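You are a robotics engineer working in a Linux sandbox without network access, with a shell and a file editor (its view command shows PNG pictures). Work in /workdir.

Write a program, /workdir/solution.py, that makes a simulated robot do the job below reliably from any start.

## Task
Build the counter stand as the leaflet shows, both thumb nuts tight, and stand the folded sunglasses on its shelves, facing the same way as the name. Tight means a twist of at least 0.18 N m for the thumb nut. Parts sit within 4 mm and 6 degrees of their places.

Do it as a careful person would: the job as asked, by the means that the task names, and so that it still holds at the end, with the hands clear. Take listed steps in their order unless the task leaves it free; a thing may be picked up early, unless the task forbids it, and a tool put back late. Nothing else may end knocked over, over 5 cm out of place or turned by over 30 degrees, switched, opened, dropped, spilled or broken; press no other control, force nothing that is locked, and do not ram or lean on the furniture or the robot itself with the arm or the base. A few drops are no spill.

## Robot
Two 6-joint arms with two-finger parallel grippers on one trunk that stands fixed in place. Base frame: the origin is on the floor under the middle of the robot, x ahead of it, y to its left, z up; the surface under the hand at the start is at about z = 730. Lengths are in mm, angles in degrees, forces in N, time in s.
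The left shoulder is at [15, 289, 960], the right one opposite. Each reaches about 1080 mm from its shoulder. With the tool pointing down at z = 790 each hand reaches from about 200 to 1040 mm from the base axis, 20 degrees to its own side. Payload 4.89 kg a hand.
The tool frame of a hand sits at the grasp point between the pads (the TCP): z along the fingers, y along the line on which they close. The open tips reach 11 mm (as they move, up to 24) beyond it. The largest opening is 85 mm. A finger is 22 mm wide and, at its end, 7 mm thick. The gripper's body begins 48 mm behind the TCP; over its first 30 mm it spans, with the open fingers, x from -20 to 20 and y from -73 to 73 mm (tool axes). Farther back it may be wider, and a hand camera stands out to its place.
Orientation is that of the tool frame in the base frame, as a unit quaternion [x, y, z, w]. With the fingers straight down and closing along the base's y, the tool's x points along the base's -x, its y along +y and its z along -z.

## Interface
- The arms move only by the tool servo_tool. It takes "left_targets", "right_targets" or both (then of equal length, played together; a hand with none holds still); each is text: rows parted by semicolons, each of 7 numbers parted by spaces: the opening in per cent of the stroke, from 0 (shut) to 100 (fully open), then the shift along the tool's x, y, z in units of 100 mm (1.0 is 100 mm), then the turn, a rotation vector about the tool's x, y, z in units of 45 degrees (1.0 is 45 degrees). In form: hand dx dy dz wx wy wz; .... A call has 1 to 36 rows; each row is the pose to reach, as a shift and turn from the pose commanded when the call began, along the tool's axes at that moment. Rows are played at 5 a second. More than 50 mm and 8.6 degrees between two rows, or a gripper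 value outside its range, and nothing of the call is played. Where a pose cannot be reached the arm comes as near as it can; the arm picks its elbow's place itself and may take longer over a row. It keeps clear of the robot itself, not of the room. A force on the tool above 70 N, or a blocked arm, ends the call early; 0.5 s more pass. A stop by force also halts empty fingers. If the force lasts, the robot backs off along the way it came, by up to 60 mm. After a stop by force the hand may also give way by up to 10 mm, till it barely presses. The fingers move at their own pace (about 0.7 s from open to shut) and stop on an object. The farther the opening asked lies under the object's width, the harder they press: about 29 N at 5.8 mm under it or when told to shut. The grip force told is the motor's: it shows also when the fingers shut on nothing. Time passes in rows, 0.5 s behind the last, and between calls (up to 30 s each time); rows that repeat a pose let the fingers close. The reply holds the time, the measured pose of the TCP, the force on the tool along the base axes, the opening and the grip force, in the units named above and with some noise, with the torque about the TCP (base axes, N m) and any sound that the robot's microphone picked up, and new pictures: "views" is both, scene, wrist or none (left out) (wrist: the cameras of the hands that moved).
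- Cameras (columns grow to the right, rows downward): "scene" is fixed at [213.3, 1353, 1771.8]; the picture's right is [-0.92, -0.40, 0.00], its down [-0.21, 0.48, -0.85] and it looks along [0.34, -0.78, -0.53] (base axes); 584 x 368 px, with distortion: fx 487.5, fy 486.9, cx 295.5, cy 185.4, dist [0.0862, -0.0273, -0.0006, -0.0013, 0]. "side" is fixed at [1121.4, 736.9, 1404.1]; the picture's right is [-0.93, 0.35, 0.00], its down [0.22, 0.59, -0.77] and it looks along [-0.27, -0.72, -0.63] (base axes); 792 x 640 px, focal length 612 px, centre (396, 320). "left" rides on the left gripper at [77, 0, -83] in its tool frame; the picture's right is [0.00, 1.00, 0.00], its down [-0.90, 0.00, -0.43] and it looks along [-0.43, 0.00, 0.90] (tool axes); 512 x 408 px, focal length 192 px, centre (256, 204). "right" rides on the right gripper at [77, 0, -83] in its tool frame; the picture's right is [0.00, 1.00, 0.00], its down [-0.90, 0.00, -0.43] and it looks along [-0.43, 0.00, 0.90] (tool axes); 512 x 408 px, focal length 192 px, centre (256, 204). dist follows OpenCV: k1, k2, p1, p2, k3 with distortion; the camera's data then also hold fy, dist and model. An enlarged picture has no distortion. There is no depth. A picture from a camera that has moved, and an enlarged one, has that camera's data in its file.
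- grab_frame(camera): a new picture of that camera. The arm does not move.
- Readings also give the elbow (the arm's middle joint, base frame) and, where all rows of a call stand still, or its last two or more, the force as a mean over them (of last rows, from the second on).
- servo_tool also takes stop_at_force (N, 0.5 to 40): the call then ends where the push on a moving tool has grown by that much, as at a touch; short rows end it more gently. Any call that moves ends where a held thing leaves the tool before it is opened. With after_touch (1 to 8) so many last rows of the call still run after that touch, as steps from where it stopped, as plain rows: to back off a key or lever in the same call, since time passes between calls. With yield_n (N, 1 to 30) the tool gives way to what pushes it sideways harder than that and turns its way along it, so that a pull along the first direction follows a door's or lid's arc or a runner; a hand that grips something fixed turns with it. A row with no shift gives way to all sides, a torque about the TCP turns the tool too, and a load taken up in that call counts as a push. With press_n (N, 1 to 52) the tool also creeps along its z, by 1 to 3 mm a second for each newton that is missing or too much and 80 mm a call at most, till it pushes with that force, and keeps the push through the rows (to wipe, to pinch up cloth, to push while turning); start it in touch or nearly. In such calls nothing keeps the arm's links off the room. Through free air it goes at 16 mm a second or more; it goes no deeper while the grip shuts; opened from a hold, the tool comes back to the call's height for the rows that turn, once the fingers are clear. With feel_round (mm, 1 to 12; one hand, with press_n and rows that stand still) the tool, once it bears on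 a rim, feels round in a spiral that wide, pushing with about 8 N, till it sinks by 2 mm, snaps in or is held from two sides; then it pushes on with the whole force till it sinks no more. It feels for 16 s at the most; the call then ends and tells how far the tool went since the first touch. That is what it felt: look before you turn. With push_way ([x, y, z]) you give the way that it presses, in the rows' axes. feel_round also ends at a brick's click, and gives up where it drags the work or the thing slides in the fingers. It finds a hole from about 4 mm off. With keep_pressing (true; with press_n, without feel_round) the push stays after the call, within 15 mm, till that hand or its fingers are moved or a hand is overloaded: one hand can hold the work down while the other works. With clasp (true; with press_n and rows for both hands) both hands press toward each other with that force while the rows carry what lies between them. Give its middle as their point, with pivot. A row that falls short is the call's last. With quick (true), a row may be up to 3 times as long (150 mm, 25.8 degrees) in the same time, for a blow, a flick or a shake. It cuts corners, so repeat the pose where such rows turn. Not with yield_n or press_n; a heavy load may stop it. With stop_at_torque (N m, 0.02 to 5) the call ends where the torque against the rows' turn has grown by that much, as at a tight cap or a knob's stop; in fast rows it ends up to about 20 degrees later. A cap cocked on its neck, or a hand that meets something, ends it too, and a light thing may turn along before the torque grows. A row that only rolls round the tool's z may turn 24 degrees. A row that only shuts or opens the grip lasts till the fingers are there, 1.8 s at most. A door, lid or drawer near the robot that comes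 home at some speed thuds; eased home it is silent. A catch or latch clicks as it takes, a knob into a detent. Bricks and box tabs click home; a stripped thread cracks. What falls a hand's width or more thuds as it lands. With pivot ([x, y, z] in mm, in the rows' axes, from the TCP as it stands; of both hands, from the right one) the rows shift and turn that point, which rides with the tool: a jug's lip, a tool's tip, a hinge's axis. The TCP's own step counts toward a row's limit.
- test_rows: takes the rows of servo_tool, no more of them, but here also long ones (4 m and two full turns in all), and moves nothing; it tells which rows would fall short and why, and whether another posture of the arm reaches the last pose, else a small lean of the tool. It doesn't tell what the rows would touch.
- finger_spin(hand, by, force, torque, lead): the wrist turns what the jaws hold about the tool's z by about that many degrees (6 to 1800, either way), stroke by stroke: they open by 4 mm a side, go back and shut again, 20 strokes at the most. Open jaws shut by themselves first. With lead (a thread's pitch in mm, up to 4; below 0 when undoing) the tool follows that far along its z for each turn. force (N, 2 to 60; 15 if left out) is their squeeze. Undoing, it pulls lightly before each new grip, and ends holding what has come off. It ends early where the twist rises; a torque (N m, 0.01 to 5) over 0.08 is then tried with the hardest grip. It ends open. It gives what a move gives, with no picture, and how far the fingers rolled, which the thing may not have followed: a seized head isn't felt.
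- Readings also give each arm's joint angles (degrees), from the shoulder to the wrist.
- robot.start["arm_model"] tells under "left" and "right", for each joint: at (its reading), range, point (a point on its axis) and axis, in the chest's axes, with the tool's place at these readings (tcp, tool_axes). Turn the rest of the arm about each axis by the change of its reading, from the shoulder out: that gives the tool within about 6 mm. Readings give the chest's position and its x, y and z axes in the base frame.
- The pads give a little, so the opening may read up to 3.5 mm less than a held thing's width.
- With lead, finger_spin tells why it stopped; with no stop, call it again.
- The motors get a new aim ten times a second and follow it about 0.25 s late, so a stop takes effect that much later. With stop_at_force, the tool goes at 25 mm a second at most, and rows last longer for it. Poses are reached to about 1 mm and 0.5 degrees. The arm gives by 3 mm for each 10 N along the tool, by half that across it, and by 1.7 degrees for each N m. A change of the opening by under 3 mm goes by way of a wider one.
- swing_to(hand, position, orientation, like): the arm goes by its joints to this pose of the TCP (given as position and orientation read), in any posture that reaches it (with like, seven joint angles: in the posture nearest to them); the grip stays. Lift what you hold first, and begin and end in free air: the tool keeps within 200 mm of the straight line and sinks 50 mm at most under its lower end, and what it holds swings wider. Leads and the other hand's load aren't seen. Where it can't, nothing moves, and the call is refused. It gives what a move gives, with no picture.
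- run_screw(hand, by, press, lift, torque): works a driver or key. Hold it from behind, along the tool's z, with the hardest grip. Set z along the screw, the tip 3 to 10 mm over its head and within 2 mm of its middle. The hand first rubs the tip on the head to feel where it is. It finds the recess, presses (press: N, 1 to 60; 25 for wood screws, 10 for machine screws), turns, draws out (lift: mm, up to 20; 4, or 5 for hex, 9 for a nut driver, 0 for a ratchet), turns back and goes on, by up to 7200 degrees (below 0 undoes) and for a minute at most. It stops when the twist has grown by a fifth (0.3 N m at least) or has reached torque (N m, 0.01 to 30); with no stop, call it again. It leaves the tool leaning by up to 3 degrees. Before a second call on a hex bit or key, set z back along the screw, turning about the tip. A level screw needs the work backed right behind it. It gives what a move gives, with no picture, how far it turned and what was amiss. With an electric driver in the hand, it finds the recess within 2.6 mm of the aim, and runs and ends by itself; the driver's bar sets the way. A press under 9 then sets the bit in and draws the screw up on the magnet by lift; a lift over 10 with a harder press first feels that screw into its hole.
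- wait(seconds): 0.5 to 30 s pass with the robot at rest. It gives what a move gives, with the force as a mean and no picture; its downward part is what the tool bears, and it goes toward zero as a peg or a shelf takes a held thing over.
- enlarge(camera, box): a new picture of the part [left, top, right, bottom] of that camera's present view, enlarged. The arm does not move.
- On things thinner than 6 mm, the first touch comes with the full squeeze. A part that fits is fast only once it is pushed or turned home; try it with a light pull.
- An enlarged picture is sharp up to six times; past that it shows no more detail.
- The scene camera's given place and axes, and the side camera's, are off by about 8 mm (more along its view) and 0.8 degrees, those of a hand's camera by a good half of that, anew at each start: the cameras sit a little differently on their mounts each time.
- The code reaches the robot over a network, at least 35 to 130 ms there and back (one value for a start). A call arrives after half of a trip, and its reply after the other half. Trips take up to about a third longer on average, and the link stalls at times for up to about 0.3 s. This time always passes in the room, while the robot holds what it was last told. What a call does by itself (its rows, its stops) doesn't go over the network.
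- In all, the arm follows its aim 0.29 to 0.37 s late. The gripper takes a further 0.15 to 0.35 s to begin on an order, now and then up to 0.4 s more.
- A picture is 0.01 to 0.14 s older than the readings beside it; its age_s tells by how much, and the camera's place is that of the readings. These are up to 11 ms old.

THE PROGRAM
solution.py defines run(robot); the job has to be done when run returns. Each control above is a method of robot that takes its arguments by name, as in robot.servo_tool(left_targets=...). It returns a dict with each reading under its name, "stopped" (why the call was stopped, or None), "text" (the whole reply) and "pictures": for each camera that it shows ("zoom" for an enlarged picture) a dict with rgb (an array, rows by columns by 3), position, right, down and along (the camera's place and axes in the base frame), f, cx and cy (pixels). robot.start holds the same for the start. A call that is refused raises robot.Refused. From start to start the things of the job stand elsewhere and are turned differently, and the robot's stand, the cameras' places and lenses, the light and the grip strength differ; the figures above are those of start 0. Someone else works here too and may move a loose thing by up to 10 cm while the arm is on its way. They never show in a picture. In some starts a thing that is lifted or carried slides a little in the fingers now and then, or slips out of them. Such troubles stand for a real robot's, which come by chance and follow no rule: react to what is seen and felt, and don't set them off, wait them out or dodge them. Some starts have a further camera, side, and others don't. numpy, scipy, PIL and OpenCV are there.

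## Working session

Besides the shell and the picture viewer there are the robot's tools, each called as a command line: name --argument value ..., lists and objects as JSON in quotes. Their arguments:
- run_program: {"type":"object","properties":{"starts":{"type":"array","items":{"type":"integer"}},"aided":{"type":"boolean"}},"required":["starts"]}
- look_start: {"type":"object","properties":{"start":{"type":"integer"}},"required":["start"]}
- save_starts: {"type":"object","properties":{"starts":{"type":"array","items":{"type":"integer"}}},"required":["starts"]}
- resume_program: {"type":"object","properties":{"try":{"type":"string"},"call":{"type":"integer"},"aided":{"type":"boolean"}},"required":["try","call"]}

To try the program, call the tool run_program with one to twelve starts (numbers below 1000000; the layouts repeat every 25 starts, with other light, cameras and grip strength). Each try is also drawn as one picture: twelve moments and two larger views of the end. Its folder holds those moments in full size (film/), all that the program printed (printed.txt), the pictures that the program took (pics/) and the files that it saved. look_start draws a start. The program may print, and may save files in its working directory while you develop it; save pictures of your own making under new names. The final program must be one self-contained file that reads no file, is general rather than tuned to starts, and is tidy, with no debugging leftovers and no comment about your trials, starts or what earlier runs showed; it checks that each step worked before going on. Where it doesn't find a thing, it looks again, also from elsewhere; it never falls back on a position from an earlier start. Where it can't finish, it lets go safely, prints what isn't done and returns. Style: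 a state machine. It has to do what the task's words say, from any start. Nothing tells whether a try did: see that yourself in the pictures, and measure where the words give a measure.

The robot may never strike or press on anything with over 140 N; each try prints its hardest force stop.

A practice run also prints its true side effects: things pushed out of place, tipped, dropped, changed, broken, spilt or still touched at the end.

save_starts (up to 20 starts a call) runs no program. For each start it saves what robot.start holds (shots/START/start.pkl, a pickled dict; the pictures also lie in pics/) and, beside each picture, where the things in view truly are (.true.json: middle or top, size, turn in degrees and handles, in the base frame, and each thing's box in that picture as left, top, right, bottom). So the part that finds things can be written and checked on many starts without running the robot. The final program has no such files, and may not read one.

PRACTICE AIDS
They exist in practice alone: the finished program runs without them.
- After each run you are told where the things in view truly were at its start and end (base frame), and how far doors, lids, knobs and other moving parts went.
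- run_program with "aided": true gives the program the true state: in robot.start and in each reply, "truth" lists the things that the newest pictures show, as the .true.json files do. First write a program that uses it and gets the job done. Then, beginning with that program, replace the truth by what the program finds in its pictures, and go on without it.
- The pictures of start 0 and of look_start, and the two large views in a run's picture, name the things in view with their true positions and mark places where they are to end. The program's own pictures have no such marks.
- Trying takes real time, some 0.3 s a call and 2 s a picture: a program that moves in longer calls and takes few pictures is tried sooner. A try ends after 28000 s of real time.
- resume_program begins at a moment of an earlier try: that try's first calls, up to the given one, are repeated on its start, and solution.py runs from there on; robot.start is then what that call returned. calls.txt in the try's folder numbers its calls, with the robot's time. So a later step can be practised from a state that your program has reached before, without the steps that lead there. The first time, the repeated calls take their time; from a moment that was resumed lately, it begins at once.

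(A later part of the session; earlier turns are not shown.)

```bash
cd /workdir && cat src/e_plan.py
```

```text
# ---------------------------------------------------------------------------- planning

STAND_OFF = 85.0
HOVER = 16.0
SKEWS = {"board": ((12, 22, 32), (12, 22, 32)), "mirror": ((), (3, 6)), "other": ((12, 22, 32), (12, 22))}
OVERHANG = 42.0


class Trouble(Exception):
    """Something did not go as planned."""


class NoWay(Trouble):
    """The arm can't get there."""


@functools.cache
def hand_boxes(opening):
    """The gripper, with a margin round all but its pads."""
    boxes = gripper_boxes(opening)
    return np.concatenate([boxes[:2], grown(boxes[2:], 3)])


def hands_of(grips, opened=False, releasing=False):
    return np.array([hand_boxes(grip.opening(releasing) if opened else grip.width) for grip in grips])


def visit_costs(arm, poses, grips, obstacles, rise, releasing=False):
    """What it costs the arm to take a part from, or leave it at, each pose by each grip (inf: it can't)."""
    tools = poses[:, None] @ tools_of(grips)
    shut, opened = hands_of(grips), hands_of(grips, True, releasing)
    stages = [(tools, shut), (along(Z, rise) @ tools, shut)]
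    stages += [(tools @ along(Z, -back), opened) for back in (0, 25, 55, STAND_OFF)]
    joints, margins = arm.solve(np.array([stage for stage, _ in stages]))
    margin = np.where(np.ptp(joints[..., 5], axis=0) < 90, margins.min(0), -1)
    room = np.where(margin > 0, 10.0, -1.0)
    for (_, hands), stage in zip(stages, joints):
        live = np.nonzero(room > 1.2)
        if len(live[0]):
            room[live] = np.minimum(room[live], clearance(arm.boxes(stage[live], hands[live[1]]), obstacles, 10))
    lean = np.degrees(np.arccos(np.clip(-tools[..., 2, 2], -1, 1)))
    costs = 0.6 * (lean / 60) ** 2 + 1.5 * np.maximum(0, 1 - margin / 20) ** 2 + 0.5 * (1 - room / 10) ** 2
    return np.where(room > 1.2, costs, np.inf)


def joint_path(arm, corners, spacing=10.0):
    """Joint angles along straight legs in joint space, about `spacing` of hand travel apart."""
    path = [corners[:1]]
    for start, end in zip(corners, corners[1:]):
        travel = np.radians(np.abs(end - start)) @ (900, 900, 550, 350, 300, 150)
        path.append(np.linspace(start, end, int(travel / spacing / 2) + 2)[1:])
    return np.concatenate(path)


def route(arm, start, goal, hand, obstacles, table):
    """A free way in joint space, and the room along it: out into free air, across, and in again."""
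    low_things = np.concatenate([obstacles, [box((500, 1500), 1200, (0, table + 45))]])

    def ways_out(joints, wanted):
        tool = arm.links(joints)[0]
        inward = unit((arm.base - place_of(tool)) * (1, 1, 0))
        shifts = np.array([up * Z + back * inward for up in (0, 30, 70, 120, 180, 250) for back in (0, 30, 80, 160)])
        ends, margins = arm.solve(np.concatenate([frame(shifts) @ tool, tool @ along(Z, [-50, -110])]))
        costs = np.r_[length(shifts), 50, 110]
        usable = (margins > -2) & (np.abs(ends[:, 5] - joints[5]) < 90)
        usable[usable] = clearance(arm.boxes(ends[usable], hand), low_things, wanted) >= wanted
        least = min(clearance(arm.boxes(joints, hand), obstacles, wanted) - 2, wanted - 2)
        return [(cost, end) for cost, end in zip(costs[usable], ends[usable])
                if clearance(arm.boxes(joint_path(arm, np.array([joints, end])), hand), obstacles, wanted).min() > least]

    def free(corners, wanted):
        path = joint_path(arm, np.array(corners), 20)
        return clearance(arm.boxes(path, hand), low_things, wanted).min() > wanted - 3

    for wanted in (35, 18, 8):
        pairs = sorted(itertools.product(ways_out(start, wanted), ways_out(goal, wanted)), key=lambda p: p[0][0] + p[1][0])
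        trials = [[first, last] for (_, first), (_, last) in pairs[:100:3] + pairs[100::12]]
        trials += [[first, (first + last) / 2 + (0, -up, bend, bend - up, 0, 0), last]
                   for up, bend in ((15, 0), (30, 10), (45, 35)) for (_, first), (_, last) in pairs[::max(1, len(pairs) // 6)]]
        for corners in trials:
            if (np.array(corners) < JOINT_HIGH + 2).all() and free(corners, wanted):
                path = joint_path(arm, np.array([start, *corners, goal]), 4)
                return path, clearance(arm.boxes(path, hand), obstacles, 35)
    raise NoWay(f"the {arm.name} arm finds no free way")


def viewpoints(arm, target, points, obstacles, screens, slants, distances, prefer=None):
    """Tool frames from which the arm's camera sees the points round `target`, the best first."""
    options = np.array(list(itertools.product(range(0, 360, 20), slants, distances, range(0, 360, 45))), float)
    heading, slant, distance, roll = options.T
    rays = frame(target) @ about(Z, heading) @ about(Y, 180 - slant)
    cameras = rays @ along(Z, -distance) @ about(Z, roll) @ about(X, -12)
    tools = cameras @ inv(CAMERA_MOUNT)
    joints, margins = arm.solve(tools)
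    live = (margins > 6) & (tools[:, 2, 2] < 0.1)
    live[live] = clearance(arm.boxes(joints[live], hand_boxes(STROKE)), obstacles, 40) >= 40
    tools, joints, eyes = tools[live], joints[live], place_of(cameras[live])
    spots, index = np.unique(eyes.round(1), axis=0, return_inverse=True)
    unseen = hidden(spots, points, screens, 3).mean(1)[index]
    costs = 6 * unseen + np.abs(joints - arm.joints).max(1) / 200 + np.maximum(0, 1 - margins[live] / 25)
    costs += (distance[live] - distances[0]) / 300 + np.abs(slant[live] - slants[0]) / 50
    if prefer:
        costs += prefer(unit(target - eyes), tools)
    return tools[np.argsort(costs)]


def stroke_range(arm, axis, grip, obstacles):
    """The angles about the axis between which the hand can turn a nut, the more anticlockwise one first."""
    angles = np.arange(-150, 151, 5)
    joints, margins = arm.solve(axis @ about(Z, angles) @ grip.tool)
    free = (margins > 2) & (clearance(arm.boxes(joints, hand_boxes(grip.opening(True))), obstacles, 2) > 1)
    high = np.min(angles[~free & (angles > 0)], initial=155) - 5
    low = np.max(angles[~free & (angles < 0)], initial=-155) + 5
    if high - low < 30:
        raise NoWay(f"the {arm.name} arm has no room to turn the nut")
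    spare = max(0, high - low - 150) // 2
    return high - spare, low + spare


@dataclass(eq=False)
class Plan:
    """How a part gets on: who holds it and how, and to which pose it goes for what."""
    cost: float
    arm: Arm
    grip: Grip
    action: str
    pose: np.ndarray
    next_grip: Grip = None


def best_of(plans):
    return min(filter(None, plans), key=lambda plan: plan.cost, default=None)


def cheapest(grips, costs, count):
    order = [i for i in np.argsort(costs)[:count] if np.isfinite(costs[i])]
    return [grips[i] for i in order], costs[order]


def spread(grips, costs, count):
    """Cheap grips that differ from one another."""
    grips, costs = cheapest(grips, costs, len(grips))
    tools, chosen = tools_of(grips), []
    handicap = np.zeros(len(grips))
    for _ in range(min(count, len(grips))):
        chosen.append(np.argmin(costs + handicap))
        distance, angle = apart(tools[chosen[-1]], tools)
        handicap = np.maximum(handicap, 1.5 * np.exp(-distance / 40 - angle / 30))
        handicap[chosen] = np.inf
    return [grips[i] for i in chosen], costs[chosen]


class Planner:
    """Finds the way of one thing to its seat: straight, from hand to hand, or by way of the table."""

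    def __init__(self, cell, thing, step):
        self.cell, self.thing, self.step, self.shape = cell, thing, step, thing.shape
        self.obstacles = cell.obstacles(thing)
        self.seats = cell.foot.pose @ step.seat @ self.shape.turns
        if self.shape is MIRROR:
            self.seats = np.concatenate(along(Z, [0, 8, 16, 24, 32])[:, None] @ self.seats)
        self.drops = self.seats[:, 2, 3] - self.seats[0, 2, 3]

    def seating(self, arm, grips):
        """The cost of seating the thing by each grip, and the seat that goes with it."""
        costs = np.concatenate([
            visit_costs(arm, self.seats[self.drops == drop], grips, self.obstacles, self.step.entry + HOVER - drop, True)
            + drop / 3 for drop in np.unique(self.drops)])
        if self.shape is NUT:
            turned = [np.roll(costs, notches, 0) for notches in range(6)]
            costs = np.max(turned[:3], 0) + np.tensordot((1.5, 0.4, 0.4), np.isinf(turned[3:]), 1)
        return costs.min(0) + [grip.cost for grip in grips], self.seats[costs.argmin(0)]

    def endings(self):
        """For each arm, good grips by which it can seat the thing, with their costs."""
        return {arm: spread(self.shape.grips, self.seating(arm, self.shape.grips)[0], 24) for arm in self.cell.arms}

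    @property
    def relays(self):
        """For each arm, grips from above, by which it can put the thing down for the other."""
        costs = np.array([grip.cost + 8 + 4 * grip.tool[2, 2] for grip in self.shape.grips])
        return dict.fromkeys(self.cell.arms, spread(self.shape.grips, costs, 12))

    def picks(self, grips):
        """For each arm, those of the grips by which it can take the thing, with their costs."""
        if not grips:
            return {}
        if self.shape is NUT:
            grips = [replace(grip, tool=turn @ grip.tool) for turn in self.shape.turns for grip in grips]
        taken, pose = [grip.taken() for grip in grips], self.thing.pose[None]
        skews = length(turn_of(np.array([grip.skew for grip in grips])))
        costs = {arm: visit_costs(arm, pose, taken, self.obstacles, self.thing.rise)[0] + (skews > 0) + skews / 15
                 for arm in self.cell.arms}
        return {arm: cheapest(grips, costs[arm], len(grips)) for arm in costs if np.isfinite(costs[arm]).any()}

    def askew(self, grips):
        """The grips turned off the part's faces, for what is too far away to take squarely."""
        thing, turned = self.thing, []
        swings, tilts = SKEWS.get(thing.name, SKEWS["other"] if not thing.carrier else ((), ()))
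        for grip in grips:
            closing, pivot = (thing.pose @ grip.tool)[:3, 1], 12 * Z if thing.carrier else np.array(grip.spot)
            turns = [angle * Z for angle in swings] + [angle * unit(np.cross(Z, closing)) for angle in tilts]
            for turn in turns + [-turn for turn in turns]:
                skew = frame(pivot, turn @ thing.pose[:3, :3]) @ frame(-pivot)
                turned.append(replace(grip, skew=skew, slack=16 + length(turn) * (4 if thing.carrier else 0.9)))
        return turned

    def grip_sets(self):
        """The usual grips, then ever more strained ones."""
        yield self.shape.grips
        steep = [grip for grip in self.shape.grips if (self.thing.pose @ grip.tool)[2, 2] < -0.4]
        leaned = [grip.leaned(angle) for grip in steep for angle in (-5, 5)]
        for grips in (leaned + self.askew(steep), self.askew(leaned)):
            reached = np.max([arm.solve(self.thing.pose @ tools_of([grip.taken() for grip in grips]))[1]
                              for arm in self.cell.arms], 0) > 0
            yield self.shape.admitted(list(itertools.compress(grips, reached)))

    def from_table(self):
        plan = None
        for grips, enough in zip(self.grip_sets(), (6, np.inf, np.inf)):
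            plan = best_of([plan, self.onward(self.picks(grips))])
            if plan and plan.cost < enough:
                break
        if not plan and self.shape is MIRROR and lies_flat(self.thing.pose):
            return self.by_sliding()
        return plan

    def by_sliding(self):
        """The first leg of a way on which the mirror can be slid till it juts out over the table's near edge."""
        cell, thing, face = self.cell, self.thing, upper_face(self.thing.pose)
        beneath = [other for other in cell.things
                   if face[2, 3] > cell.table + 8 and clearance(thing.hull, other.hull) < 4]
        obstacles, start = cell.obstacles(thing, *beneath), along(Z, cell.table + 4 - face[2, 3]) @ face

        def room(first, last, boxes):
            way = blend(first, last, np.linspace(0, 1, 20))
            return clearance(way[:, None] @ MIRROR_LYING @ MIRROR.hull, boxes[2:], 8)

        ends = [frame((cell.table_front + 65 - OVERHANG, start[1, 3] + aside, start[2, 3]), 180 * Z)
                for aside in range(-300, 301, 50)]
        ends = [end for end in ends if cell.inland(place_of(end) + 100 * X) > 90 and any(
            np.isfinite(visit_costs(arm, (end @ MIRROR_LYING)[None], MIRROR.grips, obstacles, 15)).any() for arm in cell.arms)]
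        stops = frame([(x, y, 0) for x, y in itertools.product(range(-200, 201, 50), repeat=2)]) @ start
        stops = [stop for stop in stops if cell.inland(place_of(stop)) > 90]
        ways = [(apart(start, stop)[0] + apart(stop, end)[0] + 100, stop, end) for stop in stops for end in ends]
        ways += [(apart(start, end)[0], end, end) for end in ends if not beneath]
        for cost, stop, end in sorted(ways, key=lambda way: way[0]):
            first_leg = room(start, stop, obstacles)
            if first_leg.min() > first_leg[0] - 1 and room(stop, end, self.obstacles).min() > 7:
                leg = blend(start, stop, np.linspace(0, 1, 15))
                plans = [Plan(cost + strain, arm, press, "slide", stop) for arm in cell.arms for press, strain
                         in zip(PRESSES, visit_costs(arm, leg, PRESSES, obstacles, 30).max(0)) if np.isfinite(strain)]
                if plans:
                    return best_of(plans)
        return None

    def onward(self, holds):
        """The best plan from any of the holds: {arm: (grips, costs so far)}."""
        plans = []
        for arm, (grips, costs) in holds.items():
            ends, seats = self.seating(arm, grips)
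            best = np.argmin(costs + ends)
            if np.isfinite(ends[best]):
                plans.append(Plan(costs[best] + ends[best], arm, grips[best], "seat", seats[best]))
        if min((plan.cost for plan in plans), default=np.inf) > 3 and not self.shape.tall:
            plans.append(self.by_table(holds))
        if min((plan.cost for plan in plans if plan), default=np.inf) > (3 if self.shape.tall else 9):
            plans.append(self.by_hand(holds, self.endings))
        if not any(plans) and not self.shape.tall:
            fallen = {arm: hold for arm, hold in holds.items() if min(grip.tool[2, 2] for grip in hold[0]) > -0.5}
            plans.append(self.by_hand(fallen, self.relays))
        return best_of(plans)

    def by_table(self, holds):
        spots = self.cell.free_spots(self.thing)
        if not len(spots) or not holds:
            return None
        onward = np.full(len(spots), np.inf)
        for arm, (grips, costs) in self.endings.items():
            if grips:
                onward = np.minimum(onward, (visit_costs(arm, spots, grips, self.obstacles, 20) + costs).min(1))
        plans = []
        for arm, (grips, costs) in holds.items():
            grips, costs = spread(grips, costs + [min(grip.cost, 0.6) for grip in grips], 12)
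            total = visit_costs(arm, spots, grips, self.obstacles, 20, True) + costs + onward[:, None] + 1.5
            spot, grip = np.unravel_index(total.argmin(), total.shape)
            if np.isfinite(total.min()):
                plans.append(Plan(total.min(), arm, grips[grip], "put down", spots[spot]))
        return best_of(plans)

    def by_hand(self, holds, endings):
        def sweep(grips):
            opened = hands_of(grips, True)
            return tools_of(grips)[:, None] @ np.concatenate([along(Z, -back) @ opened for back in (0, 25, 55)], 1)

        pairs = []
        for giver, (grips, costs) in holds.items():
            taker = self.cell.other(giver)
            grips, costs = spread(grips, costs + [grip.cost / 2 for grip in grips], 60)
            shut, swept = tools_of(grips)[:, None] @ hands_of(grips), sweep(grips)
            for end, end_cost in zip(*endings[taker]):
                room = np.minimum(clearance(shut, sweep([end])[0], 15),
                                  clearance(swept, end.tool @ hand_boxes(end.width), 15))
                pairs += [(cost + end_cost + 2 * (1 - gap / 15) ** 2, giver, grip, end)
                          for cost, gap, grip in zip(costs, room, grips) if gap > 4]
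        pairs = sorted(pairs, key=lambda pair: pair[0])[:80:2]
        tilted = frame(turn=np.multiply.outer([-90, -45, 45, 90], [X, Y])).reshape(-1, 4, 4)
        return self.meeting(pairs, frame()[None]) or self.meeting(pairs, tilted)

    def meeting(self, pairs, tilts):
        """The best hand-over by one of the pairs of grips, with the thing tilted in one of the given ways."""
        places = [(x, y, self.cell.table + z) for x, z in ((560, 230), (690, 180), (690, 300)) for y in (-120, 0, 120)]
        poses = (frame(places)[:, None] @ about(Z, np.arange(0, 360, 20))).reshape(-1, 1, 4, 4)
        poses = (poses @ tilts @ frame(-self.shape.middle)).reshape(-1, 4, 4)
        poses = poses[clearance(poses[:, None] @ self.shape.hull, self.obstacles, 50) >= 50]
        plans, beyond = [], np.array([self.cell.inland(place) < 0 for place in carry(poses, self.shape.middle[None])[:, 0]])
        for cost, giver, grip, end in pairs:
            taker = self.cell.other(giver)
            costs = 3 * beyond + sum(visit_costs(arm, poses, [hold], self.obstacles, 0)[:, 0]
                                     for arm, hold in ((giver, grip), (taker, end)))
            for index in np.argsort(costs)[:min(4, np.isfinite(costs).sum())]:
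                backs = along(Z, [0, -STAND_OFF])
                first, second = (arm.boxes(arm.solve(poses[index] @ hold.tool @ backs)[0], hand_boxes(hold.opening()))
                                 for arm, hold in ((giver, grip), (taker, end)))
                if min(clearance(a[:, :6], np.concatenate(b), 40).min() for a, b in ((first, second), (second, first))) >= 40:
                    plans.append(Plan(cost + costs[index] / 2 + 1.5, giver, grip, "hand over", poses[index], end))
                    break
            if len(plans) >= 5:
                break
        return best_of(plans)
```

```bash
cd /workdir && cat src/f_cell.py
```

```text
# ---------------------------------------------------------------------------- the robot in its cell

STRAIGHT_DOWN = about(Y, 180)
HOLD_DOUBT = np.array([4, 1, 3, 1.2, 5, 1.2])
HONEYCOMB = frame(sorted(((1.7 * i + 0.85 * j, 1.47 * j, 0) for i, j in itertools.product(range(-2, 3), repeat=2)
                          if abs(i + j) < 3), key=length))


class Cell(Scene):
    """The robot among the things, and its basic moves."""

    def __init__(self, robot):
        super().__init__()
        self.robot = robot
        self.arms = [Arm("left", robot.start), Arm("right", robot.start)]
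        self.at_rest = True

    def other(self, arm):
        return self.arms[arm is self.arms[0]]

    def obstacles(self, *without):
        room = [box((self.table_front - 10, 1600), 1200, (0, self.table)), TRUNK]
        return np.concatenate([room] + [thing.hull for thing in self.things if thing not in without])

    def free_spots(self, thing, count=120):
        """Poses on the table at which the thing can be put down with room round it."""
        grid = [(x, y, self.table) for x in range(520, 900, 30) for y in range(-560, 560, 30) if self.inland((x, y)) > 40]
        poses = frame(grid)[:, None] @ about(Z, np.arange(0, 360, 20)) @ frame(-thing.shape.middle * (1, 1, 0))
        poses = poses.reshape(-1, 4, 4)
        bounds = box(*zip(thing.shape.corners.min(0), thing.shape.corners.max(0)))
        room = clearance(poses[:, None] @ bounds, self.obstacles(thing)[2:], 70)
        mixing = np.random.default_rng(0).uniform(0, 20, len(poses))
        order = np.argsort(0.05 * np.abs(poses[:, 0, 3] - 740) + mixing - room)
        return poses[order[room[order] > 20][:count]]

    def call(self, control, **arguments):
        reply = getattr(self.robot, control)(**arguments)
        self.at_rest = control != "servo_tool"
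        for arm in self.arms:
            if f"{arm.name}_position" in reply:
                arm.read(reply)
        for arm in self.arms:
            if arm.load:
                arm.load.pose = arm.tool @ inv(arm.hold)
                if not arm.holding:
                    raise Trouble(f"the {arm.load.name} slipped out of the hand")
        return reply

    def play(self, arm, tools, opening=None, **options):
        """Plays tool frames as rows. Tells why the arm stopped early, if it did."""
        if opening is not None:
            arm.opening = opening
        while len(tools):
            steps = inv(arm.command) @ tools
            wide = np.nonzero(length(turn_of(steps)) > 160)[0]
            count = min([36, len(tools), *wide[:1]])
            rows = np.column_stack([np.full(count, arm.opening / STROKE * 100),
                                    place_of(steps[:count]) / 100, turn_of(steps[:count]) / 45])
            text = "; ".join(" ".join(f"{value:.6f}" for value in row) for row in rows)
            stopped = self.call("servo_tool", **{f"{arm.name}_targets": text}, **options)["stopped"]
            if stopped or "press_n" in options:
                arm.command = arm.tool
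                return stopped
            arm.command, tools = tools[count - 1], tools[count:]
        return None

    def glide(self, arm, tool, step=25.0, **options):
        """A straight move."""
        distance, angle = apart(arm.command, tool)
        count = int(max(distance / step, angle / 6)) + 1
        return self.play(arm, blend(arm.command, tool, np.arange(1, count + 1) / count), **options)

    def set_fingers(self, arm, opening):
        self.play(arm, arm.command[None], opening)

    def settle(self, arm, tool, within=0.4, tries=4):
        """Goes to a tool frame close by in free air, and trims the pose till it reads right."""
        for _ in range(tries):
            arm.command = blend(arm.command, arm.tool, 0.7)
            if self.glide(arm, tool, 12, stop_at_force=15):
                raise Trouble(f"the {arm.name} hand met something")
            if close(arm.tool, tool, within, 0.7 * within):
                break

    def travel(self, arm, tool, opening=None):
        """Takes the arm, and what it holds, through free air to a tool frame."""
        if not close(arm.tool, arm.command, 3, 0.8):
            arm.command = arm.tool
        (start, goal), (_, margin) = arm.solve(np.array([arm.command, tool]))
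        if margin < -3:
            raise NoWay(f"the {arm.name} arm can't reach the pose")
        hand = [hand_boxes(round(arm.width))]
        if arm.load:
            hand.append(inv(arm.hold) @ arm.load.shape.hull)
        if opening is not None and abs(opening - arm.width) > 1:
            hand.append(hand_boxes(opening))
        obstacles = np.concatenate([self.obstacles(arm.load), grown(self.other(arm).body(), 5)])
        path, room = route(arm, start, goal, np.concatenate(hand), obstacles, self.table)
        tools = arm.links(path)[0]
        distance, angle = apart(tools[:-1], tools[1:])
        if arm.load:
            room = np.minimum(room, length(place_of(tools) - place_of(tool)) / 4)
        pace = np.clip(np.minimum(room[:-1], room[1:]) / 30, 0.3, 1)
        effort = np.r_[0, np.cumsum(np.maximum(distance / 46, angle / 8) / pace + 1e-6)]
        marks = np.linspace(0, effort[-1], int(effort[-1]) + 2)[int(close(tools[0], arm.command, 1, 0.2)):]
        rows = arm.links(np.column_stack([np.interp(marks, effort, joint) for joint in path.T]))[0]
        stopped = self.play(arm, np.concatenate([rows, [tool]]), opening)
        if not stopped and not close(arm.tool, tool, 6, 3):
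            self.call("wait", seconds=1)
        missed = apart(arm.tool, tool)[0]
        arm.command = blend(arm.command, arm.tool, 0.6 if missed < 6 else 1)
        if stopped or missed > 12:
            raise Trouble(f"the {arm.name} arm did not arrive")

    def park(self, *arms):
        for arm in arms:
            home = frame((arm.base[0] + 380, arm.base[1] + 60 * arm.side, self.table + 330)) @ STRAIGHT_DOWN
            if not arm.load and not close(arm.tool, home, 20, 10):
                self.travel(arm, home, STROKE)

    def look(self, arm, points, margin=0.12):
        """A picture of the arm's camera, enlarged to what it takes to show the points."""
        if not self.at_rest:
            self.call("wait", seconds=0.5)
        local = carry(inv(arm.tool @ CAMERA_MOUNT), points)
        pixels = np.clip(FOCAL * local[:, :2] / np.maximum(local[:, 2:], 1) + FRAME_SIZE / 2, 0, FRAME_SIZE)
        share = np.clip((np.ptp(pixels, axis=0) / FRAME_SIZE).max() * (1 + 2 * margin), 1 / 6, 1)
        half = FRAME_SIZE * share / 2
        middle = np.clip((pixels.min(0) + pixels.max(0)) / 2, half, FRAME_SIZE - half)
        reply = self.call("enlarge", camera=arm.name, box=[round(v) for v in (*(middle - half), *(middle + half))])
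        screens = np.concatenate([arm.body()[6:-3], self.other(arm).body()])
        return Picture(reply["pictures"]["zoom"], arm, screens)

    def observe(self, arm, points, slants, distances, prefer=None, avoid=()):
        """Takes the arm's empty hand to where its camera sees the points. Tells whether it got there."""
        obstacles = np.concatenate([self.obstacles(), self.other(arm).body(), *avoid])
        screens = np.concatenate([self.other(arm).body(), self.solids()])
        for tool in viewpoints(arm, points.mean(0), points, obstacles, screens, slants, distances, prefer)[:40:8]:
            try:
                self.travel(arm, tool, STROKE)
                return True
            except NoWay:
                continue
        return False

    def view(self, points, slants, distances, prefer=None):
        """Pictures of the points from each free hand that can get a view of them."""
        pictures = []
        for arm in self.arms:
            if not arm.load and self.observe(arm, points, slants, distances, prefer):
                pictures.append(self.look(arm, points))
                self.park(arm)
        return pictures

    def sweep(self, aside):
        """Pictures of the whole table, from places that lie `aside` of the usual ones."""
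        pictures = []
        for arm, lanes in zip(self.arms, ((330, 60), (-480, -200))):
            for y, (x, pitch) in itertools.product(() if arm.load else lanes, ((700, 26), (760, 53))):
                camera = frame((x - abs(aside) / 2, y + aside, self.table + 470)) @ about(Y, 180 - pitch) @ about(Z, 90)
                try:
                    self.travel(arm, camera @ inv(CAMERA_MOUNT), STROKE)
                except NoWay:
                    continue
                pictures.append(self.look(arm, carry(camera, np.array([(-72, -97, 100), (72, 17, 100)])), 0))
            self.park(arm)
        return pictures

    def close_in(self, arm, tool):
        """Brings the open fingers round a thing."""
        self.settle(arm, tool @ along(Z, -STAND_OFF), 1.5, 1)
        self.settle(arm, tool @ along(Z, -26), 0.7, 3)
        if self.glide(arm, tool, stop_at_force=8) and not close(arm.tool, tool, 3, 3):
            raise Trouble(f"the {arm.name} hand met something")

    def clasp(self, arm, thing, grip):
        """Shuts the fingers on a thing; on sunglasses only lightly."""
        for opening in np.arange(grip.width - 2, 5, -3.1) if "glasses" in thing.name else [0]:
            self.set_fingers(arm, opening)
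            if arm.squeeze > 7:
                break
        if not arm.holding or abs(arm.width - grip.width) > 6:
            raise Trouble(f"the fingers did not find the {thing.name}")
        miss = place_of(inv(thing.pose @ grip.taken().tool) @ arm.tool) * (1, 0, 1)
        arm.load, arm.grip, arm.hold = thing, replace(grip, skew=frame()), grip.tool @ frame(miss)

    def let_go(self, arm):
        arm.load = None
        self.set_fingers(arm, arm.grip.opening(releasing=True))
        self.glide(arm, arm.command @ along(Z, -STAND_OFF), 20)

    def measure_hold(self, arm, pictures):
        """Measures how the held thing sits between the fingers."""
        thing, tool = arm.load, next(picture.tool for picture in pictures if picture.arm is arm)
        fits, jammed = [], arm.width > arm.grip.width + 1.2 and "glasses" not in thing.name
        for scale in (1, (3, 3, 3, 8, 3, 8) if jammed else (3, 1, 3, 1, 3, 1)):
            guess = Guess(thing.shape, tool @ inv(arm.hold), tool @ along(Z, 8), HOLD_DOUBT * scale)
            fits.append(self.measure(guess, pictures, thing))
        fit = fits[1] if fits[1].agreement > fits[0].agreement + 0.05 else fits[0]
        if fit.agreement > 0.05:
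            arm.hold = inv(fit.pose) @ tool
            thing.pose = arm.tool @ inv(arm.hold)

    def hover(self, arm, pose, entry, spot):
        """Holds the load over a pose that it is to enter, and looks at it and at the spot with both cameras."""
        thing, observer = arm.load, self.other(arm)
        self.travel(arm, along(Z, entry + HOVER) @ pose @ arm.hold)
        points = np.concatenate([thing.corners, spot + 14 * CUBE])
        ways = pose @ arm.hold @ along(Z, [0, -STAND_OFF])
        room = arm.boxes(arm.solve(ways)[0], hand_boxes(arm.grip.opening()))
        across = 0.65 if thing.shape is NUT else 1
        self.observe(observer, points, (62, 50, 75), 200 + thing.shape.radius + np.array([0, 90, 200]),
                     lambda rays, _: 2 * np.abs(across - np.abs(unit(rays * (1, 1, 0)) @ arm.tool[:3, 1])), room)
        pictures = [self.look(hand, points) for hand in self.arms]
        self.measure_hold(arm, pictures)
        return pictures

    def lower(self, arm, mouth, seat, entry, slack, force):
        """Lowers the load along the mouth's axis, and on to its seat. Tells whether it came within `slack` of that."""
        def height():
            return arm.load.pose[2, 3] - seat[2, 3]

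        self.settle(arm, along(Z, entry + 4) @ mouth @ arm.hold)
        stopped = self.glide(arm, along(Z, max(entry - 16, -7)) @ mouth @ arm.hold, 2, stop_at_force=force)
        if not stopped and entry > 9:
            self.glide(arm, along(Z, -7) @ seat @ arm.hold, 4, stop_at_force=force)
        before = np.inf
        while slack < height() < before - 3:
            before, down = height(), arm.command[:3, :3].T @ -Z
            self.play(arm, np.array([arm.command] * 6), press_n=force + 3, push_way=down.tolist())
        if height() <= slack:
            return True
        self.glide(arm, along(Z, entry + 5 - height()) @ arm.command, 12)
        return False

    def insert(self, arm, mouth, seat, entry, slack):
        """Lowers the load into its seat. Where it catches on the rim, it is lifted and tried a little aside."""
        if not any(self.lower(arm, aside @ mouth, seat, entry, slack, 5) for aside in HONEYCOMB):
            raise Trouble(f"the {arm.load.name} does not go into its place")

    def lay(self, arm, pose, slack):
        """Lowers the load till it stands on what is under it."""
        if not self.lower(arm, pose, pose, 6, slack, 2.5):
            raise Trouble(f"the {arm.load.name} does not go down to its place")

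    def set_down(self, arm, pose, entry=0):
        self.hover(arm, pose, entry, place_of(pose))
        if entry:
            self.insert(arm, pose, pose, entry, 7)
        else:
            self.lay(arm, pose, 7)
        self.let_go(arm)
        self.park(self.other(arm))
```

```bash
cd /workdir && cat src/g_job.py
```

```text
# ---------------------------------------------------------------------------- the job

SNUG, TIGHT = 0.1, 0.26
ROUNDS = 24


class Job(Cell):
    """The state machine: each state does its work and returns the next one."""

    def __init__(self, robot):
        super().__init__(robot)
        self.done, self.tight, self.first_pictures = {}, [], []
        self.step = self.thing = self.plan = self.origin = self.last_seen = None
        self.rounds = 0

    def work(self):
        state = self.survey
        while state:
            try:
                state = state()
            except (Trouble, self.robot.Refused) as trouble:
                print(f"{state.__name__}: {trouble}")
                self.rounds += 1
                state = self.recover if self.rounds < ROUNDS else self.give_up

    @property
    def holder(self):
        return next((arm for arm in self.arms if arm.load), None)

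    def seat(self, step):
        return self.foot.pose @ step.seat

    def seated(self, thing):
        """The thing as it would be in the present step's seat."""
        return Thing(thing.name, self.seat(self.step), self.foot, self.step.entry + 5)

    def sits(self, thing, step, height=3):
        misses = inv(self.seat(step)) @ thing.pose @ thing.shape.turns
        x, y, z = place_of(misses[0])
        return np.hypot(x, y) < 6 and abs(z) < height and length(turn_of(misses)).min() < (15 if thing.shape is NUT else 7)

    def survey(self):
        """Finds the table and everything on it."""
        self.things, self.first_pictures = [], []
        pictures = self.first_pictures
        for arm in self.arms:
            self.find_pads(self.look(arm, carry(arm.tool, PADS.corners)))
        for aside in (0, 70, -70):
            pictures += self.sweep(aside)
            self.find_table(pictures)
            if self.calibrate(pictures):
                for name in SHAPES:
                    self.discover(name, pictures, fallen=aside < 0 and bool(SHAPES[name].grips))
                if not any(self.lacking(step.name) for step in STEPS):
                    break
        if not self.named("foot"):
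            raise Trouble("the foot is not to be seen")
        return self.align_cameras

    def align_cameras(self):
        """Takes close pictures of the foot from all sides, to learn how the hand cameras are mounted."""
        points, pictures = carry(self.foot.pose, FOOT.corners * (0.8, 1, 1)), self.first_pictures
        for arm in self.arms:
            tools = [STRAIGHT_DOWN]
            for slants, distance in (((10, 0, 20), 230), ((40, 30), 260), ((25, 10), 170), ((40, 30), 260), ((25, 10), 170)):
                def novel(_, options):
                    return -np.minimum(apart(options[:, None], np.array(tools))[1].min(1), 100) / 40

                if self.observe(arm, points, slants, (distance, distance + 60), novel):
                    pictures.append(self.look(arm, points))
                    tools.append(arm.tool)
            self.park(arm)
        if not self.calibrate(pictures):
            raise Trouble("the pictures of the foot do not agree")
        self.step, self.first_pictures = STEPS[0], []
        return self.choose

    def choose(self):
        """Goes on to the first open step, and plans the way of its part."""
        for self.step in (step for step in STEPS if step not in self.done):
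            things = [thing for thing in self.named(self.step.name) if thing not in self.done.values()]
            things = [thing for thing in things if thing.carrier is self.foot] or things
            if not things:
                return self.give_up
            if self.sits(things[0], self.step) and not things[0].unsure and (things[0].shape is not NUT or things[0] in self.tight):
                self.done[self.step], self.rounds = things[0], 0
                continue
            if things[0].shape is BOARD and things[0].unsure:
                self.thing = things[0]
                return self.identify
            plans = {Planner(self, thing, self.step).from_table(): thing for thing in things}
            self.plan = best_of(plans)
            self.rounds += 1 if self.plan else ROUNDS // 3
            if self.rounds >= ROUNDS:
                return self.give_up
            self.thing = plans[self.plan]
            if not self.plan:
                return self.miss(self.thing, "is out of reach where it was seen")
            return self.slide if self.plan.action == "slide" else self.approach
        return self.inspect

    def identify(self):
        """Looks at the part from one side after another, till its marks tell which way round it is."""
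        thing, holder, turns = self.thing, self.holder, FLIPS[self.thing.name]
        votes, likely = 0, np.ones(len(turns), bool)
        self.park(*self.arms)
        for distance in (260, 200, 340, 260):
            faces = np.concatenate([(thing.pose @ turns[likely])[:, :3, :3] @ mark.inward for mark in MARKS[thing.name]])
            pictures = self.view(thing.corners, (55, 45, 65), distance + np.array([0, 100, 220]),
                                 lambda rays, _: 4 * (1 - (rays @ faces.T).max(1)))
            if holder:
                pictures.append(self.look(holder, thing.corners))
                self.measure_hold(holder, pictures)
            elif not self.relocate(thing, pictures):
                return self.miss(thing)
            votes += np.array([self.markings(thing, pose, pictures) for pose in thing.pose @ turns])
            likely = votes > votes.max() - 0.3
            if likely.sum() == 1:
                turn = turns[likely][0]
                thing.pose, thing.unsure = thing.pose @ turn, False
                if holder:
                    holder.turn_load(turn)
                    self.origin.pose = self.origin.pose @ turn
                return self.carry_on if holder else self.choose
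        raise Trouble(f"it can't be made out which way round the {thing.name} is")

    def approach(self):
        """Brings the open hand before the part and looks whether it is still there."""
        arm, grip, thing = self.plan.arm, self.plan.grip, self.thing
        self.park(self.other(arm))
        self.travel(arm, thing.pose @ grip.taken().tool @ along(Z, -STAND_OFF), grip.opening())
        planned = thing.pose
        if not self.relocate(thing, [self.look(arm, np.concatenate([thing.corners, place_of(planned) + 35 * CUBE]))]):
            return self.miss(thing)
        if thing.shape is NUT:
            thing.pose = frame(place_of(thing.pose) - place_of(planned)) @ planned
        return self.take if close(thing.pose, planned, 7, 5) else self.choose

    def slide(self):
        """Slides the mirror, which lies too flat to be gripped, with the finger tips pressed on it."""
        arm, press, thing = self.plan.arm, self.plan.grip, self.thing
        start, goal = (face @ press.tool for face in (upper_face(thing.pose), self.plan.pose))
        self.park(self.other(arm))
        self.travel(arm, start @ along(Z, -STAND_OFF), press.width)
        self.settle(arm, start @ along(Z, -30), 1.5, 1)
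        if self.glide(arm, start @ along(Z, 5), 4, stop_at_force=5):
            goal[2, 3] = arm.command[2, 3]
            self.play(arm, blend(arm.command, goal, np.clip(np.arange(-2, 34) / 32, 0, 1)), press_n=10)
            thing.pose = self.plan.pose @ MIRROR_LYING
        self.glide(arm, arm.command @ along(Z, -STAND_OFF))
        self.last_seen = place_of(upper_face(thing.pose))
        return self.search

    def take(self):
        """Grips the part and lifts it free."""
        arm, grip, thing = self.plan.arm, self.plan.grip, self.thing
        self.close_in(arm, thing.pose @ grip.taken().tool)
        fit = self.measure(self.expected(thing, 2), [self.look(arm, thing.corners, 0.3)], thing)
        if fit.sight > 0.25 and (fit.agreement < 0.05 or apart(fit.pose, thing.pose)[0] > 5):
            raise Trouble(f"the {thing.name} is no longer between the fingers")
        if thing.shape is NUT and self.sits(thing, self.step, 9):
            arm.grip = grip
            return self.tighten
        self.origin = replace(thing)
        self.clasp(arm, thing, grip)
        thing.carrier, thing.rise = None, Thing.rise
        self.glide(arm, along(Z, self.origin.rise) @ arm.command, 10)
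        return self.carry_on

    def carry_on(self):
        """Plans the way on for the part as it is held."""
        arm = self.holder
        self.park(self.other(arm))
        self.plan = Planner(self, self.thing, self.step).onward({arm: ([arm.grip], np.zeros(1))})
        if not self.plan:
            return self.put_back
        return {"seat": self.mount, "put down": self.put_down, "hand over": self.hand_over}[self.plan.action]

    def put_down(self):
        """Lays the part where a hand can take it afresh."""
        self.set_down(self.holder, self.plan.pose)
        self.thing.pose = self.plan.pose
        return self.choose

    def put_back(self):
        """Returns the part to where it was taken from."""
        self.set_down(self.holder, self.origin.pose, self.origin.rise - 5 if self.origin.carrier else 0)
        self.thing.move_to(self.origin)
        return self.choose

    def hand_over(self):
        """Passes the part to the other hand."""
        giver, grip, thing = self.holder, self.plan.next_grip, self.thing
        taker = self.other(giver)
        self.travel(giver, self.plan.pose @ giver.hold)
        self.travel(taker, thing.pose @ grip.tool @ along(Z, -STAND_OFF), grip.opening())
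        self.measure_hold(giver, [self.look(arm, thing.corners) for arm in self.arms])
        self.close_in(taker, thing.pose @ grip.tool)
        self.clasp(taker, thing, grip)
        self.let_go(giver)
        return self.carry_on

    def mount(self):
        """Aims the part at what it goes on, and lowers it into its seat."""
        arm, step, thing, seat = self.holder, self.step, self.thing, self.seat(self.step)
        offset = inv(seat) @ self.plan.pose
        drop = offset[2, 3]
        arm.turn_load(about(Z, -turn_of(offset)[2]))
        pictures = self.hover(arm, along(Z, drop) @ seat, step.entry - drop, place_of(seat) + step.entry * Z)
        if thing.unsure:
            return self.identify
        if not close(arm.hold, arm.grip.tool, 9, 8):
            raise Trouble(f"the {thing.name} has shifted in the hand")
        mouth = self.measure_mouth(pictures)
        if "glasses" in thing.name:
            self.lay(arm, blend(mouth, seat, 0.5), 3)
        elif thing.shape is NUT:
            self.insert(arm, mouth, mouth, step.entry, 8)
            return self.tighten
        elif drop:
            self.insert(arm, along(Z, drop + 7) @ mouth, along(Z, drop + 7) @ seat, step.entry - drop - 7, 2)
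        else:
            self.insert(arm, mouth, seat if step.supports else mouth, step.entry, 2.5)
        return self.release

    def measure_mouth(self, pictures):
        """The present step's seat, put where the parts that it goes on are seen to stand."""
        step, seat, shifts = self.step, self.seat(self.step), []
        for support, nominal in ([(self.done[STEPS[number]], self.seat(STEPS[number])) for number in step.supports]
                                 or [(self.foot, self.foot.pose)]):
            guess = Guess(support.shape, nominal, nominal @ along(Z, 14), np.array([1, 1, 0.5, 1.5, 1.5, 1.5]))
            if support.shape is FOOT:
                guess = Guess(FOOT, nominal, seat, np.array([1.5, 1.5, 0.5, 0, 0, 0.3]))
            fit = self.measure(guess, pictures, support)
            if fit.sight > 0.2 and fit.agreement < 0 and fit.quality < 0.4:
                self.last_seen = place_of(seat)
                raise Trouble(f"the {support.name} is not in its place")
            shifts.append(fit.pose @ inv(nominal))
        left, right = (carry(shift @ seat, np.array([(x, 0, step.entry)]))[0]
                       for shift, x in ((shifts[0], -62), (shifts[-1], 62)))
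        x = unit((right - left) * (1, 1, 0))
        mouth = frame_of_axes((left + right) / 2 - step.entry * Z, x, np.cross(Z, x), Z)
        if step.name == "nut":
            mouth = self.measure(Guess(STUD, mouth, mouth, np.array([1.5, 1.5, 0.3, 0, 0, 0])), pictures).pose
        return mouth

    def tighten(self):
        """Turns the nut stroke by stroke: lightly till it is snug, then slowly with the full grip."""
        arm = self.plan.arm
        arm.load, grip, seat = None, arm.grip, self.seat(self.step)
        axis = seat @ about(Z, turn_of(inv(seat) @ arm.tool @ inv(grip.tool))[2])
        obstacles = np.concatenate([self.obstacles(self.thing), self.other(arm).body()])
        first, last = stroke_range(arm, axis @ along(Z, 1), grip, obstacles)

        def swing(end, pace, sink, **options):
            start = turn_of(inv(axis) @ arm.command @ inv(grip.tool))[2]
            shares = np.linspace(0, 1, int(abs(end - start) / pace) + 2)[1:]
            poses = axis @ along(Z, 2 - sink * shares) @ about(Z, start + shares * (end - start))
            return self.play(arm, poses @ grip.tool, **options)

        stops = 0
        for turned in range(0, 4500, first - last):
            self.set_fingers(arm, grip.opening(releasing=True))
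            swing(first, 22, 0, quick=True)
            firm = stops or turned > 2800
            self.set_fingers(arm, 0 if firm else grip.width - 3.5)
            if not arm.holding or abs(arm.width - grip.width) > 4:
                raise Trouble("the nut is not on its post")
            stopped = (swing(last, 3, 1, stop_at_torque=TIGHT) if firm else
                       swing(last, 20, 1.5, quick=True, stop_at_torque=SNUG))
            stops = stops + 1 if stopped else 0
            if stops == 3:
                self.tight.append(self.thing)
                return self.release
        self.thing.move_to(self.seated(self.thing))
        raise Trouble("the nut does not come tight")

    def release(self):
        """Lets go, and looks whether the part sits in its place."""
        arm, thing = self.plan.arm, self.thing
        thing.move_to(self.seated(thing))
        self.let_go(arm)
        found = self.relocate(thing, [self.look(hand, thing.corners, 0.25) for hand in self.arms])
        self.park(self.other(arm))
        return self.choose if found else self.miss(thing)

    def inspect(self):
        """Looks the finished stand over."""
        self.park(*self.arms)
        pictures = self.view(np.concatenate([thing.corners for thing in self.done.values()]), (45, 55, 35), (360, 440, 520))
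        for step, thing in self.done.items():
            fit = self.measure(self.expected(thing, 2), pictures, thing)
            if thing.shape is not MIRROR and fit.sight > 0.5 and not fit.plausible:
                self.step = step
                return self.miss(self.done.pop(step))
        print("The stand is built and the sunglasses stand on it.")
        return None

    def miss(self, thing, finding="is not where it was expected"):
        print(f"the {thing.name} {finding}")
        self.thing, self.last_seen = thing, place_of(thing.pose)
        return self.search

    def search(self):
        """Looks for a missing part round the place where it was last seen, then all over the table."""
        thing = self.thing
        self.park(*self.arms)
        ring = (*self.last_seen[:2], self.table + 30) + CUBE * (140, 140, 30)
        pictures = self.view(ring, (20, 35, 5, 50), (360, 440, 520))
        for aside, enough in ((None, 0.35), (0, FOUND), (70, 0)):
            if aside is not None:
                pictures += self.sweep(aside)
            for base in self.named("foot") + self.named("block"):
                fit = self.measure(self.expected(base, 1), pictures, base)
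                if fit.sight > 0.3 and fit.agreement < 0.1 and fit.quality < 0.4:
                    self.relocate(base, pictures)
            if self.holder:
                self.last_seen = None
                return self.carry_on
            if self.relocate(thing, pictures, fallen=True):
                nearer = self.view(thing.corners, (35, 20, 50), 170 + thing.shape.radius + np.array([0, 80, 160]))
                if self.relocate(thing, nearer + pictures[:2], fallen=True) > enough:
                    self.last_seen = None
                    return self.choose
        return self.give_up

    def recover(self):
        """Draws the empty hands back after trouble, and takes the work up again."""
        for arm in self.arms:
            arm.command = arm.tool
        for arm in self.arms:
            dropped = arm.load and not arm.holding
            if dropped:
                thing, arm.load, self.last_seen = arm.load, None, place_of(arm.load.pose)
                places = [self.origin, self.seated(thing)]
                thing.move_to(min(places, key=lambda place: length((place_of(place.pose) - self.last_seen)[:2])))
            elif arm.load:
                arm.grip = replace(arm.grip, tool=arm.hold)
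            others = np.concatenate([self.obstacles(), self.other(arm).body()])
            if dropped or not arm.load and clearance(arm.body(), others) < 25:
                self.set_fingers(arm, max(arm.opening, min(arm.width + RELEASE_SLACK, STROKE)))
                self.glide(arm, arm.command @ along(Z, -STAND_OFF), stop_at_force=15)
        if not self.step:
            return self.survey
        if self.last_seen is not None:
            return self.search
        return self.carry_on if self.holder else self.choose

    def give_up(self):
        """Puts back what is held, clears the hands and tells what is left undone."""
        for action in (self.recover, lambda: self.holder and self.put_back(), lambda: self.park(*self.arms)):
            try:
                action()
            except (Trouble, self.robot.Refused) as trouble:
                print(f"give_up: {trouble}")
        print("Not done:", ", ".join(step.name for step in STEPS if step not in self.done) or "the last check")
        return None


def run(robot):
    Job(robot).work()
```

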